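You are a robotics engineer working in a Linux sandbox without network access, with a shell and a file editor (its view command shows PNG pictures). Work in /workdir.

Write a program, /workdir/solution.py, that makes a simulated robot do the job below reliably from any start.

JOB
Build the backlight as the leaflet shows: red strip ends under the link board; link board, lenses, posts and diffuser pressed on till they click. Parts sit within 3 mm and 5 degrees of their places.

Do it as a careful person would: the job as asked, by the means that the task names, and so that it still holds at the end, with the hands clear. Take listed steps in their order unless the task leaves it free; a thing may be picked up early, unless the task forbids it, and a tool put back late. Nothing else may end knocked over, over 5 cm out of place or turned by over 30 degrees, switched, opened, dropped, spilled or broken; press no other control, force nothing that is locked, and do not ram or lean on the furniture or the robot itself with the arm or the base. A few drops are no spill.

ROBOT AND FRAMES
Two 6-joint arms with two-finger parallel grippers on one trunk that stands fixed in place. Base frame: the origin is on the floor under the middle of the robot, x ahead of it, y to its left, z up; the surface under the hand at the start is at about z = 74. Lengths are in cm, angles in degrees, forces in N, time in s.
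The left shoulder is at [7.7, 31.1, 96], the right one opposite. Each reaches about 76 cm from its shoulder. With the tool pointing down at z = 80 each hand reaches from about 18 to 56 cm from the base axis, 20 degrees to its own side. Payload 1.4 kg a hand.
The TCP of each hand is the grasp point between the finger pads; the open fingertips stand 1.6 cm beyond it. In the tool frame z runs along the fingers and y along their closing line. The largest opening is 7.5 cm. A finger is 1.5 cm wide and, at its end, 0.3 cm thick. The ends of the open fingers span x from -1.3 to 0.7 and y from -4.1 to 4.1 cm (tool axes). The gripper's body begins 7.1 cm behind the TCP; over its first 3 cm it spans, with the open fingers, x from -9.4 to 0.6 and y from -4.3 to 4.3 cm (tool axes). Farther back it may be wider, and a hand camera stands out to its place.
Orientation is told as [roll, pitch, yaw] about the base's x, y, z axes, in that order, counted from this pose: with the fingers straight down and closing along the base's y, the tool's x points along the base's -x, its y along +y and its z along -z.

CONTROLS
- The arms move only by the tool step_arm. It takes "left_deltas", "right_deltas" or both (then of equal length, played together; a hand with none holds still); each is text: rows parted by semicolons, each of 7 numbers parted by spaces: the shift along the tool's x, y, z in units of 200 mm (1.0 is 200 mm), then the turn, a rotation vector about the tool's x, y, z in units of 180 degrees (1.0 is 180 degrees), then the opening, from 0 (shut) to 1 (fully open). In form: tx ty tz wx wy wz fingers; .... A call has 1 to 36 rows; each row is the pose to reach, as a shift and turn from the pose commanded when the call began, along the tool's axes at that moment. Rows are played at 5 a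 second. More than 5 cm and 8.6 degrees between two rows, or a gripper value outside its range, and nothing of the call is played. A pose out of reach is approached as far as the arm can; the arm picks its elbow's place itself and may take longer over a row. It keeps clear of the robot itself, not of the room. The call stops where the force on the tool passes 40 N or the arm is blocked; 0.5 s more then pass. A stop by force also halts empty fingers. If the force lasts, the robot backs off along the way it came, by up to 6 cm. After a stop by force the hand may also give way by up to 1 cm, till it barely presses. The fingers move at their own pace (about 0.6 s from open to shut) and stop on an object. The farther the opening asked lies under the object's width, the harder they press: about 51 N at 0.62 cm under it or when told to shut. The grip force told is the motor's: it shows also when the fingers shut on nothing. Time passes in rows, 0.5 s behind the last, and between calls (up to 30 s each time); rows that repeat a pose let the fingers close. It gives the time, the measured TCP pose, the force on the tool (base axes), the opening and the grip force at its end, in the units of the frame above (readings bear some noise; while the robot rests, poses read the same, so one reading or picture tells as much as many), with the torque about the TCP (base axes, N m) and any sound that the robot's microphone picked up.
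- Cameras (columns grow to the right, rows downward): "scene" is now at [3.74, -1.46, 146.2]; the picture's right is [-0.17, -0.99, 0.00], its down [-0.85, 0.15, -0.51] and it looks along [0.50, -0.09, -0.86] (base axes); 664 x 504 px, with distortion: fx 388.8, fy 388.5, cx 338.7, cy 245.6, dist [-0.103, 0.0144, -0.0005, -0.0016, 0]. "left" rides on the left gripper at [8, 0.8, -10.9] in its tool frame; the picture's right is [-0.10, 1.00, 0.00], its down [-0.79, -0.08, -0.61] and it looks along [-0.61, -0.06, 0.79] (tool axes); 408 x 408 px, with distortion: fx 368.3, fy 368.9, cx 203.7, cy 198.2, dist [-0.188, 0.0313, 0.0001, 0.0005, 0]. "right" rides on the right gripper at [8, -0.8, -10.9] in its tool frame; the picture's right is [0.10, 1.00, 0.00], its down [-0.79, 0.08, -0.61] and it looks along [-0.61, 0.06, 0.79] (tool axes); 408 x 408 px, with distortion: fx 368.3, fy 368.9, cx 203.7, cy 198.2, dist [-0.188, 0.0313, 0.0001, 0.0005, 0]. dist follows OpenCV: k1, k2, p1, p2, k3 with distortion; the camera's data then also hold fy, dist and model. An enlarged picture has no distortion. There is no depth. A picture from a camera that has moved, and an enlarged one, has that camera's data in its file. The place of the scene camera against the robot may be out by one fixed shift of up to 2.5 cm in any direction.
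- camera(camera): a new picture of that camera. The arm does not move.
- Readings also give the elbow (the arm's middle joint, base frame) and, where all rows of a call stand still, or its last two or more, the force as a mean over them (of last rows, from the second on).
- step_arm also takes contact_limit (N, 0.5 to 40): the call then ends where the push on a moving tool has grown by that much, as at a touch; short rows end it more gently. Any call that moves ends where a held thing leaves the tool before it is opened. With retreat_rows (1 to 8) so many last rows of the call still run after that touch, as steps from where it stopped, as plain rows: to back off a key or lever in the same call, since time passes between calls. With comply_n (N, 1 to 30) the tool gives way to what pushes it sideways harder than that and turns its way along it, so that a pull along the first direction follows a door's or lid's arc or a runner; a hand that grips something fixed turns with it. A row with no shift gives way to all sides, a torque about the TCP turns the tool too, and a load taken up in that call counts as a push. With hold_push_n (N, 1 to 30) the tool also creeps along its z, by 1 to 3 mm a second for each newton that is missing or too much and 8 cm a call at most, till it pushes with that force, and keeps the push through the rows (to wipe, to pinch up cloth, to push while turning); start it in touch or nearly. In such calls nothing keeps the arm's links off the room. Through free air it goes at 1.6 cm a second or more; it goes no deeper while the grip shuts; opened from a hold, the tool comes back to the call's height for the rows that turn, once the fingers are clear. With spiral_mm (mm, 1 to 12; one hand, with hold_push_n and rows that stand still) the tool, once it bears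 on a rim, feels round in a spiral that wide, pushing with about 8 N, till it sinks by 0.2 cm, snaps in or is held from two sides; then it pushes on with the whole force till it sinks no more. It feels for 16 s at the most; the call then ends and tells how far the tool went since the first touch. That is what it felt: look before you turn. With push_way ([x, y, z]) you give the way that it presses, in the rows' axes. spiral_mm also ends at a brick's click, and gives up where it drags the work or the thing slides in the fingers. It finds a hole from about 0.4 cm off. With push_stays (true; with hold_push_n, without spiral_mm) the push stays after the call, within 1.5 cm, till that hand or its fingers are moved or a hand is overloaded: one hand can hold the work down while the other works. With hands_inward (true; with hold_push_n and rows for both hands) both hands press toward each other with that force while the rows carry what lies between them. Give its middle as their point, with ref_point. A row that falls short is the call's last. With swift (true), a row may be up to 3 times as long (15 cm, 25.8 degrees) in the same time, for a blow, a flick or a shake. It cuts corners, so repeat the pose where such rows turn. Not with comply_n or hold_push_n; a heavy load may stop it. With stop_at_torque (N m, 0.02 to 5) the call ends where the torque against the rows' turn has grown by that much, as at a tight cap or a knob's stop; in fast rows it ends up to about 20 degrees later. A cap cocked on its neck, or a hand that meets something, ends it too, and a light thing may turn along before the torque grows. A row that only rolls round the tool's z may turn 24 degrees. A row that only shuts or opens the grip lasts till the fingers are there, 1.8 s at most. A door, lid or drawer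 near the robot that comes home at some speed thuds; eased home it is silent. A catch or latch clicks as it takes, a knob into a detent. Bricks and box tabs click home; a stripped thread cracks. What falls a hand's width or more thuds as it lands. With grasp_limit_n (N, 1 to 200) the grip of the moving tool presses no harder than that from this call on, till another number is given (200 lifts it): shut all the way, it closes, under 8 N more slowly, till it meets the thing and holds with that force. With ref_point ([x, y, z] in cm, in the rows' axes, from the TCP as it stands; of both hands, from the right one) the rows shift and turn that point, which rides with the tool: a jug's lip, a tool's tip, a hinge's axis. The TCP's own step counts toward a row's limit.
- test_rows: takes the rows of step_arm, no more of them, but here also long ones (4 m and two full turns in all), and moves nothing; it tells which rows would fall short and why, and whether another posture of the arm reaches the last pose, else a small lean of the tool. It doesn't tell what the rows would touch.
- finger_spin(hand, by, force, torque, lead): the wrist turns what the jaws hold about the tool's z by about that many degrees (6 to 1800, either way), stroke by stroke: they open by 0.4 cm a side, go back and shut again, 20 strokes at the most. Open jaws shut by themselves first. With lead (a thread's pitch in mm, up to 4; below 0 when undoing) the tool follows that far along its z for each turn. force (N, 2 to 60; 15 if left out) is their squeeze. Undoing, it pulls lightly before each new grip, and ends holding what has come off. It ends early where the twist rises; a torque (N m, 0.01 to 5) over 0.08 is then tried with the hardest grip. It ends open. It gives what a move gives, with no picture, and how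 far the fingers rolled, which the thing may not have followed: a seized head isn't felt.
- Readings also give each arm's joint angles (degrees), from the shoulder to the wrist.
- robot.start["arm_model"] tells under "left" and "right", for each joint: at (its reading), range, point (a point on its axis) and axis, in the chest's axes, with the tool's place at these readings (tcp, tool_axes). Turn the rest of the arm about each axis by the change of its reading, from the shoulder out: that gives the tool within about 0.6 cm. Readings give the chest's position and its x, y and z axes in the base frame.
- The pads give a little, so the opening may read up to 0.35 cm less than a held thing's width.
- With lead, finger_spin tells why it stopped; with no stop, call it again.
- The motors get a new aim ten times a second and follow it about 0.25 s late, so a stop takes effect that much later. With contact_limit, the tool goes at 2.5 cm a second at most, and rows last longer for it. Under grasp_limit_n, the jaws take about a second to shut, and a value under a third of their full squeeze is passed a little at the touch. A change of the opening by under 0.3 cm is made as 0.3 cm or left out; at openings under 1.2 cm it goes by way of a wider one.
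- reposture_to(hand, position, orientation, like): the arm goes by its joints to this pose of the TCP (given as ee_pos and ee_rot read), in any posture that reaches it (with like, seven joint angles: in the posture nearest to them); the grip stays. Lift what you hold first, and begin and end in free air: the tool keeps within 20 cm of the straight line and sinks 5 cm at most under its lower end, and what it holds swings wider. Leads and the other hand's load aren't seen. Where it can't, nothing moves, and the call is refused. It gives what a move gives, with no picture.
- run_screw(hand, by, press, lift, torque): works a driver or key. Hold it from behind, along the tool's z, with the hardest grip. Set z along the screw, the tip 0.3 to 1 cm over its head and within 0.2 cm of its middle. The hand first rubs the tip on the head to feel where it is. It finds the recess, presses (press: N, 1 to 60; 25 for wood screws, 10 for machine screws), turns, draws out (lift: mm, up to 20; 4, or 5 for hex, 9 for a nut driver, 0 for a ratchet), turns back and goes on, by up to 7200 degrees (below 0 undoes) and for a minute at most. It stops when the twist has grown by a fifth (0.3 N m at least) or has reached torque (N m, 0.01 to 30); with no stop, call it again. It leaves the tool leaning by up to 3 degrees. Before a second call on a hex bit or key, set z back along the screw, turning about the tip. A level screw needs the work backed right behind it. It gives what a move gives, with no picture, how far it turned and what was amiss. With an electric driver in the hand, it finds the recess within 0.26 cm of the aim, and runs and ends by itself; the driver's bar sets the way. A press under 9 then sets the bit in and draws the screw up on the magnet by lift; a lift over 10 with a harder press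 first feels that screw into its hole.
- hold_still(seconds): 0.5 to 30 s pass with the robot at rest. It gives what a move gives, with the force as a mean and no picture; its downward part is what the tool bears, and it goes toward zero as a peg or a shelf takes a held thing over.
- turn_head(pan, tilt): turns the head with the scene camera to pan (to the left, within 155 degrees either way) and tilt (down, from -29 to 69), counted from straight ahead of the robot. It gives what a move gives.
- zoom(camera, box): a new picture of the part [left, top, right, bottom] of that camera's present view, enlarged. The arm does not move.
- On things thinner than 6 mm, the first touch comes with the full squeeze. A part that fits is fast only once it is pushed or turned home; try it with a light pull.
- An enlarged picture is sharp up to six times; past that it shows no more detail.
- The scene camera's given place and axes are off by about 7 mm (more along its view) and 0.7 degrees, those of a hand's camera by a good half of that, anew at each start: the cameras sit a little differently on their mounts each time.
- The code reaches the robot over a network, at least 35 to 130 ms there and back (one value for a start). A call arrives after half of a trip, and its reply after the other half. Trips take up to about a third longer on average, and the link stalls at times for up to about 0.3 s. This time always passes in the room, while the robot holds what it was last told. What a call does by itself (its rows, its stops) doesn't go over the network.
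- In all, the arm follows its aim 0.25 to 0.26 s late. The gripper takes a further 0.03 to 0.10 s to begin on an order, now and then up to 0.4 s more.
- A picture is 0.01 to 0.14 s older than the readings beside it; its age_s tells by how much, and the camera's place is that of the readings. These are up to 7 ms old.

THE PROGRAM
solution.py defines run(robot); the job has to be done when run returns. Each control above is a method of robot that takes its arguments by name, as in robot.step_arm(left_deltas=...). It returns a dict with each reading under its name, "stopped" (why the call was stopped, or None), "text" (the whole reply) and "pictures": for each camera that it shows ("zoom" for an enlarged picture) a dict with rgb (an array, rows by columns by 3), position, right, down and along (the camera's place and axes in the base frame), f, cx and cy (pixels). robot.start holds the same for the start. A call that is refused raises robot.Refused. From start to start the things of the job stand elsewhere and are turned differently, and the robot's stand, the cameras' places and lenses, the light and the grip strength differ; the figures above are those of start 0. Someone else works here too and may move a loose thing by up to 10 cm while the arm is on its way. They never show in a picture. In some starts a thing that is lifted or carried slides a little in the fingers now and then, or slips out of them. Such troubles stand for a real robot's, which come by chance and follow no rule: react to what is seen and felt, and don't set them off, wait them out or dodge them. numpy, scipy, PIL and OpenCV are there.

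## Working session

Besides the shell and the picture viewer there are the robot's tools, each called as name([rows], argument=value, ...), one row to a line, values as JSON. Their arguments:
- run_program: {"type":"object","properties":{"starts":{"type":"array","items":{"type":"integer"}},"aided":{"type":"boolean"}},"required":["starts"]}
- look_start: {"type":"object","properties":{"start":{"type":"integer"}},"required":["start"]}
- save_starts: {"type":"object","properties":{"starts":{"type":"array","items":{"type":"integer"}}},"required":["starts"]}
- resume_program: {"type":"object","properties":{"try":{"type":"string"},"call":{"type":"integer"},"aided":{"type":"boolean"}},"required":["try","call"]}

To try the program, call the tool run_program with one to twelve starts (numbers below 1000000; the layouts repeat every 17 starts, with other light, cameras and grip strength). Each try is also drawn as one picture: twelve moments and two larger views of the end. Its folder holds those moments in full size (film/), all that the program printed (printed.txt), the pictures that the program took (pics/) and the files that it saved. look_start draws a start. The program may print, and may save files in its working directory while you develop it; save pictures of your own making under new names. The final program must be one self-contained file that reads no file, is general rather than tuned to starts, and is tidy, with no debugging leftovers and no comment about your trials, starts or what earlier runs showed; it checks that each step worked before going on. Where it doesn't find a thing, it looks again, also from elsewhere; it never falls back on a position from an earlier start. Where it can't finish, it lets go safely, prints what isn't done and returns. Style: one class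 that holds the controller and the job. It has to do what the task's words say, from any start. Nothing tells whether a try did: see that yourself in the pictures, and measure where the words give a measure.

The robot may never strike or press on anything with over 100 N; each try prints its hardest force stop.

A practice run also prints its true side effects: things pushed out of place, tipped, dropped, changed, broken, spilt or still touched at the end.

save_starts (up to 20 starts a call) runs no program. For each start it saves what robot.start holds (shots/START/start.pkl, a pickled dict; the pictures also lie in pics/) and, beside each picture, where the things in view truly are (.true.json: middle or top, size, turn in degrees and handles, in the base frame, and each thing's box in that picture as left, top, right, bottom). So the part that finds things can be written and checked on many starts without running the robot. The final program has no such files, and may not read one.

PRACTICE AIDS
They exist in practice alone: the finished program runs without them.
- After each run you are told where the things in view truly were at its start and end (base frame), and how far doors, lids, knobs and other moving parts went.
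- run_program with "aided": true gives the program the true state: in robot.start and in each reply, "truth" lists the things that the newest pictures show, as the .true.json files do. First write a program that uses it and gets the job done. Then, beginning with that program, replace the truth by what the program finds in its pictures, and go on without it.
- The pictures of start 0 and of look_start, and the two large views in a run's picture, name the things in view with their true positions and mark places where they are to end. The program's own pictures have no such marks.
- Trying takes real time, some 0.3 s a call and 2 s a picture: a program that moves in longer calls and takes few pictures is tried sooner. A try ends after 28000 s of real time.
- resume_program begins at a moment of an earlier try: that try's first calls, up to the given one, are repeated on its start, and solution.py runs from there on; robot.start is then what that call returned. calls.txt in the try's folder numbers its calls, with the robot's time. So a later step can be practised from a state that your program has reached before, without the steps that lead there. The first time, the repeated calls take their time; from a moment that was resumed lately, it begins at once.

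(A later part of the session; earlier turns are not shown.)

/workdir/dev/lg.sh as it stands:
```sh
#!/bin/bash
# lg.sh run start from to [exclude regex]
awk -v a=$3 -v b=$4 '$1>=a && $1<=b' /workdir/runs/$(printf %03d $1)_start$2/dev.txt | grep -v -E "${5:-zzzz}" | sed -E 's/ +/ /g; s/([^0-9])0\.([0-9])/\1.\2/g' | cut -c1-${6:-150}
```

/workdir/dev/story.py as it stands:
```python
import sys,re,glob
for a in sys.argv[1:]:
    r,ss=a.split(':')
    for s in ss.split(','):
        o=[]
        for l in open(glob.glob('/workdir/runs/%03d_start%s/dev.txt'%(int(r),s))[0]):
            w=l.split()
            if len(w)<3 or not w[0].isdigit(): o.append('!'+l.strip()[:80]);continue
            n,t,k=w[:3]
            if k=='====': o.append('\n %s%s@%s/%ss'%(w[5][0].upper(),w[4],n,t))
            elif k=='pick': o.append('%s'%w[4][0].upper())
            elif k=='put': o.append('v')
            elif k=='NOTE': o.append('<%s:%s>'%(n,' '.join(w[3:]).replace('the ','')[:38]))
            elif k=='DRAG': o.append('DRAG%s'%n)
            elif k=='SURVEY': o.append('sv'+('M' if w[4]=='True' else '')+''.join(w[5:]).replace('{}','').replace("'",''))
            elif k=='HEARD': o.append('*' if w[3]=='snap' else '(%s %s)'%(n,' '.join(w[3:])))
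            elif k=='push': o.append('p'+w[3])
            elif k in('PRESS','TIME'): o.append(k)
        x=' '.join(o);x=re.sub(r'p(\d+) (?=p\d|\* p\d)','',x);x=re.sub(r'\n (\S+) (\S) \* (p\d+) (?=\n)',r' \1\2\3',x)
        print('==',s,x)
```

```bash
cd /workdir/dev; export PYTHONPATH=$PYTHONPATH:.; python3 story.py 27:48,49,51,52,53,54,55,59,61,62,63,67 | sed -E 's/ p[0-9]+(\.00)?//g; s/ +\*/*/g' | awk '/^==/{print; next} /</{print}' | cut -c1-1200
```

```text
== 48 svM sv 
 L8@292/407s L v R <327:right arm stopped: stopped in row 5 (r> sv R* 
 P12@516/761s L <527:left arm stopped: stopped in row 6 (le> sv R* 
 D14@628/918s R PRESS* <680:backlight is built>
== 49 svM sv 
 P12@403/584s L <417:post has turned in fingers> v R* 
 D14@508/737s R PRESS* <567:backlight is built>
== 51 svM sv 
 S1@52/84s R v R <102:strip is not down on its place> R sv 
 B2@137/190s DRAG137 sv L <154:board does not lie as it did> sv L <165:board does not lie as it did> sv L <176:board does not lie as it did> sv L v sv R* 
 L10@495/760s L <498:lens needs another grasp> <502:no lens can be reached> sv L <513:lens does not lie as it did> sv R v R* 
 P11@567/862s L <583:left arm stopped: stopped in row 5 (le> sv L v R* 
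 D14@759/1132s R PRESS* <812:backlight is built>
== 52 svM sv 
 B2@91/128s R <102:something keeps fingers from board> L v R v R <158:something keeps fingers from board> R v R* 
 D14@590/854s R PRESS* <643:backlight is built>
== 53 svM{strip:1,lens:-1} sv{strip:1,lens:-1,post:-1} 
 S1@52/102s sv{strip:1,lens:-2} L <84:strip does not lie as it did> L <125:strip can't be lined up> v R <178:strip can't be lined up> v R svM DRAG213 <218:a pose is out of right arm's reach> sv DRAG229 sv R sv 
 B2@284/468s DRAG284 sv L <301:board does not lie as it did> sv L v R* 
 D14@748/1116s R PRESS* <804:backlight is built>
== 54 svM sv 
 B2@94/132s R <119:right arm stopped: stopped in row 5 (r> <120:board did not click> v R* 
 L3@162/228s R <202:lens came down beside its place> <221:lens did not click> v R* 
 L4@264/348s R <302:lens came down beside its place> <330:lens came down beside its place>* 
 L6@394/534s L v R <443:lens did not click> v R <478:lens did not click> <482:lens has turned in fingers> v R* 
 P13@743/1061s L v R <778:post has turned in fingers> <793:post came down beside its place> sv <814:post came down beside its place> sv v R* sv 
 D14@868/1234s R PRESS* <918:backlight is built>
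== 55 svM sv 
 B2@94/132s L v R <124:right arm stopped: stopped in row 6 (r> sv R* 
 P13@475/633s L v L v <516:post does not lie as it did> L v L* sv 
 D14@575/787s R PRESS* <626:backlight is built>
== 59 svM sv 
 D14@661/1051s R PRESS* <707:backlight is built>
== 61 svM sv 
 B2@106/152s L <133:left arm stopped: stopped in row 7 (le> <134:board did not click> v R* 
 L5@227/313s R <238:right arm stopped: stopped in row 6 (r> sv R* 
 D14@728/1075s R <738:right arm stopped: stopped in row 6 (r> sv R PRESS* <798:backlight is built>
== 62 svM sv 
 D14@549/752s R <585:diffuser came down beside its place> sv PRESS* <635:backlight is built>
== 63 svM sv 
 B2@93/123s L <99:left arm stopped: stopped in row 2 (le> L <106:board does not lie as it did> sv L* 
 D14@594/826s R PRESS* <645:backlight is built>
== 67 svM{diffuser:1,rack:1,strip:1} sv{diffuser:1,strip:1} 
 S0@29/56s R sv{strip:2,lens:-1,post:-1} sv{strip:2,lens:-1,post:-1} R <112:strip came down beside its place> <150:strip came down beside its place> v R <169:fingers missed strip> sv{strip:2,lens:-2} sv{strip:2,lens:-2} L v R <258:strip can't be lined up> <281:strip can't be lined up> <304:strip can't be lined up> <327:strip can't be lined up> v R <378:strip came down beside its place> sv{strip:1,lens:-1} <412:strip can't be lined up> v R <459:strip came down beside its place> <461:gave up on a strip> <469:not done: strip, strip, board, lens, l>
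```

View /workdir/runs/027_start67/film.png

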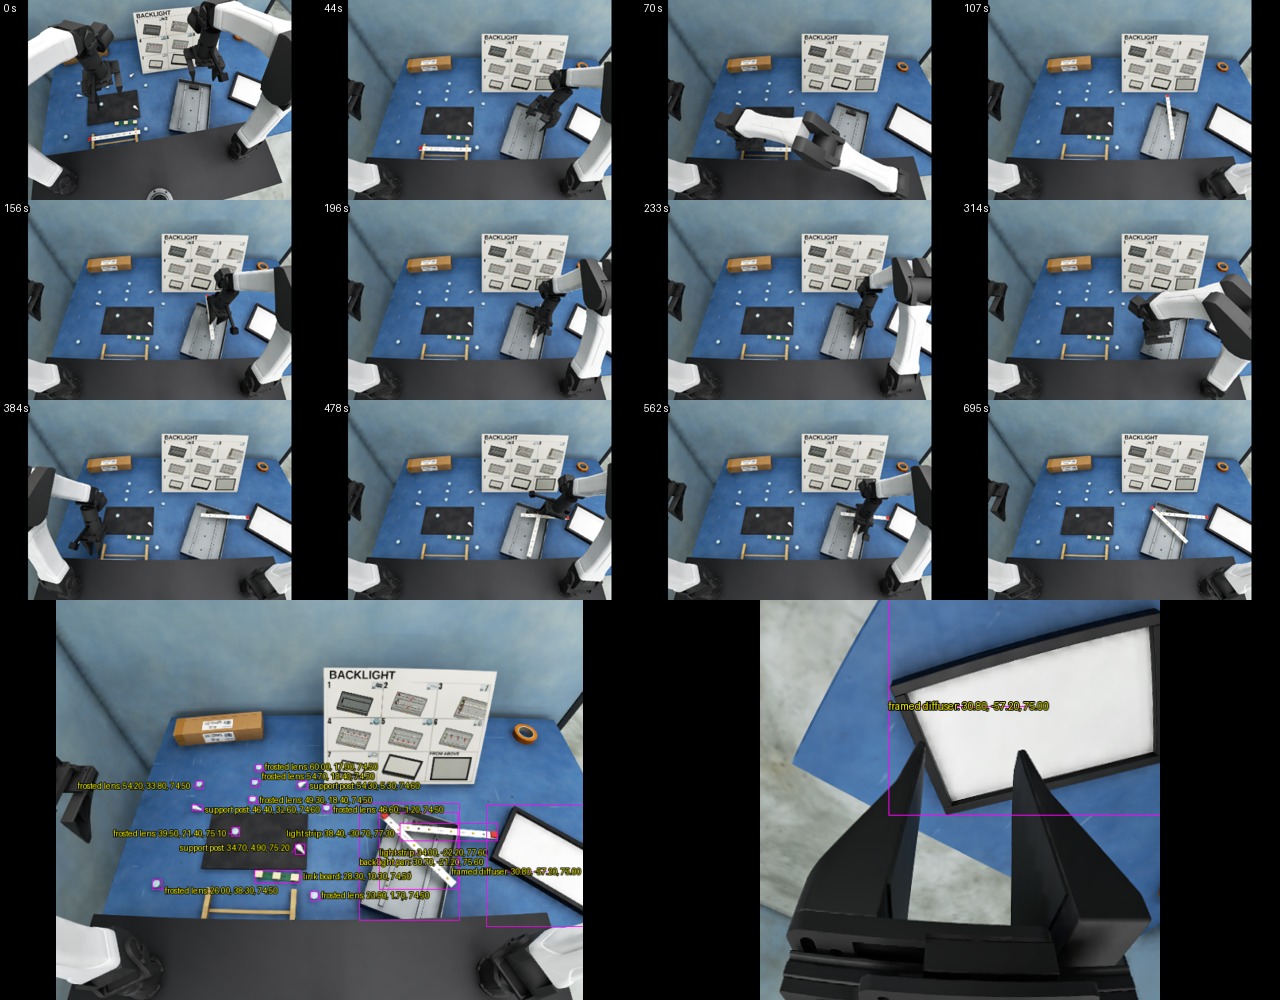

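```bash
cd /workdir/dev; bash lg.sh 27 67 1 172 'guess|blot|seat \(|obs .* (lens|post)' 130 | awk '!(/hold \(/ && c++%3)' | head -130
```

```text
9 7 SURVEY moved True {'diffuser': 1, 'rack': 1, 'strip': 1}
29 56 peak rack .60
29 56 peak rack .53
29 56 peak rack .52
29 56 peak diffuser .70
29 56 peak diffuser .58
29 56 peak diffuser .58
29 56 peak diffuser .51
29 56 peak diffuser .49
29 56 peak diffuser .49
29 56 peak strip .36
29 56 peak strip .34
29 56 peak strip .34
29 56 peak strip .34
29 56 peak strip .32
29 56 peak strip .31
29 56 SURVEY moved False {'diffuser': 1, 'strip': 1}
29 56 ==== SEAT 0 strip
29 56 pick strip right [23.09 16.03 74.02] 5.05 5.88 1.80 [.06 -.00 1.66] 6.05 True
31 70 obs False strip 25 [23.10 16.12 74.02] .00 142 s0
31 70 obs True strip 25 [22.77 15.85 75.18] .99 170 s22
36 74 at grasp [-.16 .02 -.01 -.09 -.09 .02]
37 76 target err [.08 -.03 .06] tilt 1/0
38 78 width 1.70 [-.50 .05 -.98 .39 -.61 -.08]
40 80 hold ((.99 112 1) (.99 113 0)) [-.58 .02 -1.01 .61 -.68 -.16]
40 80 true err [.11 .09 .17] tilt 1/0
40 80 holding inf None
51 93 peak diffuser .71
51 93 peak strip .91
51 93 peak strip .67
51 93 peak strip .60
51 93 peak strip .59
51 93 peak strip .59
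51 93 peak strip .56
51 93 SURVEY moved False {'strip': 2, 'lens': -1, 'post': -1}
57 93 obs False diffuser 154 [32.10 -55.29 73.99] .62 167 s0
57 93 peak diffuser .71
57 93 peak strip .91
57 93 peak strip .66
57 93 peak strip .60
57 93 peak strip .60
57 93 peak strip .59
57 93 peak strip .56
57 93 SURVEY moved False {'strip': 2, 'lens': -1, 'post': -1}
59 120 peak strip .35
59 120 peak strip .35
59 120 peak strip .27
59 120 peak strip .27
59 120 peak strip .20
59 120 peak strip .19
61 135 peak strip .26
61 135 pick strip right [32.98 -23.86 75.99] 1.00 1.65 1.80 [-.11 .00 1.27] 6.42 False
68 161 at grasp [.03 .01 .02 -.04 -.37 .19]
68 161 target err [-5.16 -.06 -.68] tilt 8/8
69 162 width 1.71 [-.03 .01 -.02 .03 -.37 -.20]
71 164 true err [-5.15 -.01 -.50] tilt 7/8
71 164 holding .66 None
73 166 true err [-4.88 1.78 .06] tilt 1/3
75 168 hold ((.98 92 0) (.98 92 0)) [-.00 .00 .00 .19 -.04 .04]
75 168 true err [-4.84 1.89 -.11] tilt 1/2
77 170 true err [-4.78 1.86 -.36] tilt 4/4
77 170 miss .84 [.03 .01 .00 .98 1.12 -.20]
80 173 true err [-4.81 1.91 -.22] tilt 3/4
80 173 miss .87 [.26 -.05 .00 .72 .91 -.14]
82 174 hold ((1.00 79 1) (1.00 79 0)) [.01 -.00 -.00 .07 -.67 -.00]
82 174 true err [-4.83 1.85 -.32] tilt 4/5
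82 174 miss .76 [-.01 -.02 .00 1.15 1.83 -.03]
85 178 true err [-4.84 1.91 -.31] tilt 4/5
85 178 miss .77 [-.13 .04 .00 1.04 1.46 .18]
88 181 true err [-4.83 1.96 -.36] tilt 4/5
88 181 miss .73 [-.06 -.02 .00 .85 1.74 .25]
91 184 hold ((.96 77 9) (1.00 76 0)) [.03 .00 -.00 .11 -1.86 -.01]
91 184 true err [-4.86 1.90 -.35] tilt 4/5
91 184 miss .64 [-.13 -.07 .00 .90 2.05 .08]
94 187 true err [-4.80 1.88 -.32] tilt 4/5
94 187 miss .67 [-.06 .03 .00 .72 1.78 .14]
95 189 down [.73 .01 .75 -.63 -2.77 -.13]
96 189 true err [-4.74 1.91 -.55] tilt 5/7
96 189 seen down [.74 -.00 .78 -1.32 -4.72 -.21]
97 191 down [.17 -.00 .83 -1.08 -3.15 .09]
98 191 hold ((1.00 65 3) (1.00 65 0)) [.02 -.00 .01 -.07 -1.21 -.01]
98 191 true err [-4.80 1.90 -.47] tilt 5/7
98 191 seen down [.17 -.04 .81 -1.51 -4.32 .09]
99 192 down [.16 -.01 .78 -1.48 -4.23 -.08]
100 192 true err [-4.82 1.90 -.52] tilt 5/7
100 192 seen down [.16 -.01 .77 -1.66 -4.83 -.12]
101 194 down [.15 -.02 .77 -1.66 -4.83 -.05]
102 194 true err [-4.82 1.88 -.52] tilt 5/7
102 194 seen down [.16 -.02 .77 -1.64 -4.90 -.04]
103 195 down [.12 -.04 .79 -1.28 -4.79 .14]
104 195 hold ((1.00 65 1) (1.00 65 0)) [.01 -.00 .02 -.09 -.58 .05]
104 195 true err [-4.76 1.86 -.52] tilt 6/6
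104 195 seen down [.12 -.04 .77 -1.42 -5.36 .04]
105 196 down [.10 -.03 .76 -1.40 -5.26 -.05]
106 196 true err [-4.77 1.87 -.54] tilt 6/6
106 196 seen down [.10 -.03 .75 -1.48 -5.30 -.01]
107 198 down [.13 -.07 .72 -1.61 -5.33 .06]
108 198 true err [-4.75 1.83 -.58] tilt 6/6
108 198 seen down [.11 -.05 .72 -1.59 -5.44 .03]
109 200 down [.09 .01 .73 -1.26 -5.38 -.01]
110 200 hold ((1.00 65 0) (1.00 65 0)) [.00 .00 .01 .06 -.16 .02]
110 200 true err [-4.79 1.92 -.56] tilt 6/6
110 200 seen down [.09 -.02 .72 -1.45 -5.50 -.01]
111 201 down [.07 -.06 .72 -1.60 -5.41 -.03]
112 201 true err [-4.81 1.85 -.58] tilt 6/6
112 201 seen down [.07 -.04 .72 -1.59 -5.53 -.06]
112 201 NOTE the strip came down beside its place
114 205 holding 6.54 None
116 206 true err [-4.86 1.82 .09] tilt 0/1
118 208 hold ((1.00 80 0) (1.00 80 0)) [.00 -.00 .00 -.02 -.06 .00]
118 208 true err [-4.86 1.87 -.15] tilt 1/2
120 210 true err [-4.82 1.95 -.27] tilt 2/3
120 210 miss .93 [.42 -.02 .00 .30 -.35 .23]
122 211 true err [-4.76 1.89 -.27] tilt 2/3
122 211 miss .94 [.42 .02 .00 .54 -.53 -.00]
124 213 hold ((.99 70 2) (1.00 69 0)) [.02 -.00 .01 -.01 -.89 .05]
124 213 true err [-4.78 1.86 -.29] tilt 2/3
124 213 miss 1.01 [.49 .04 .00 .70 -.94 .09]
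126 214 true err [-4.76 1.90 -.32] tilt 2/4
126 214 miss .88 [.35 .02 .00 .46 -.34 .11]
128 215 true err [-4.75 1.89 -.30] tilt 3/4
128 215 miss .91 [.38 .02 .00 .66 -.06 .16]
130 217 hold ((.95 61 3) (.98 61 0)) [.01 .00 .01 -.01 -1.18 .02]
130 217 true err [-4.78 1.88 -.33] tilt 2/4
130 217 miss .86 [.33 .03 .00 .44 -.17 -.05]
132 218 true err [-4.74 1.87 -.31] tilt 3/4
132 218 miss .78 [.24 .04 .00 .63 .49 -.03]
133 220 down [.46 -.00 .69 -.26 -2.02 .03]
134 220 true err [-4.77 1.88 -.61] tilt 4/7
134 220 seen down [.54 -.02 .71 -.87 -3.50 .10]
```

```bash
cd /workdir; ls; wc -l src/*.py; ls tries 2>/dev/null | tail -30; df -h /workdir | tail -1
```

```text
__pycache__
dev
pics
runs
shots
solution.py
src
start0
   498 src/p1_geom.py
   354 src/p2_models.py
   427 src/p3_base.py
   271 src/p4_find.py
   149 src/p5_plan.py
   278 src/p6_handle.py
   138 src/p7_job.py
  2115 total
/dev/vda        252G  5.7G   76G   7% /
```

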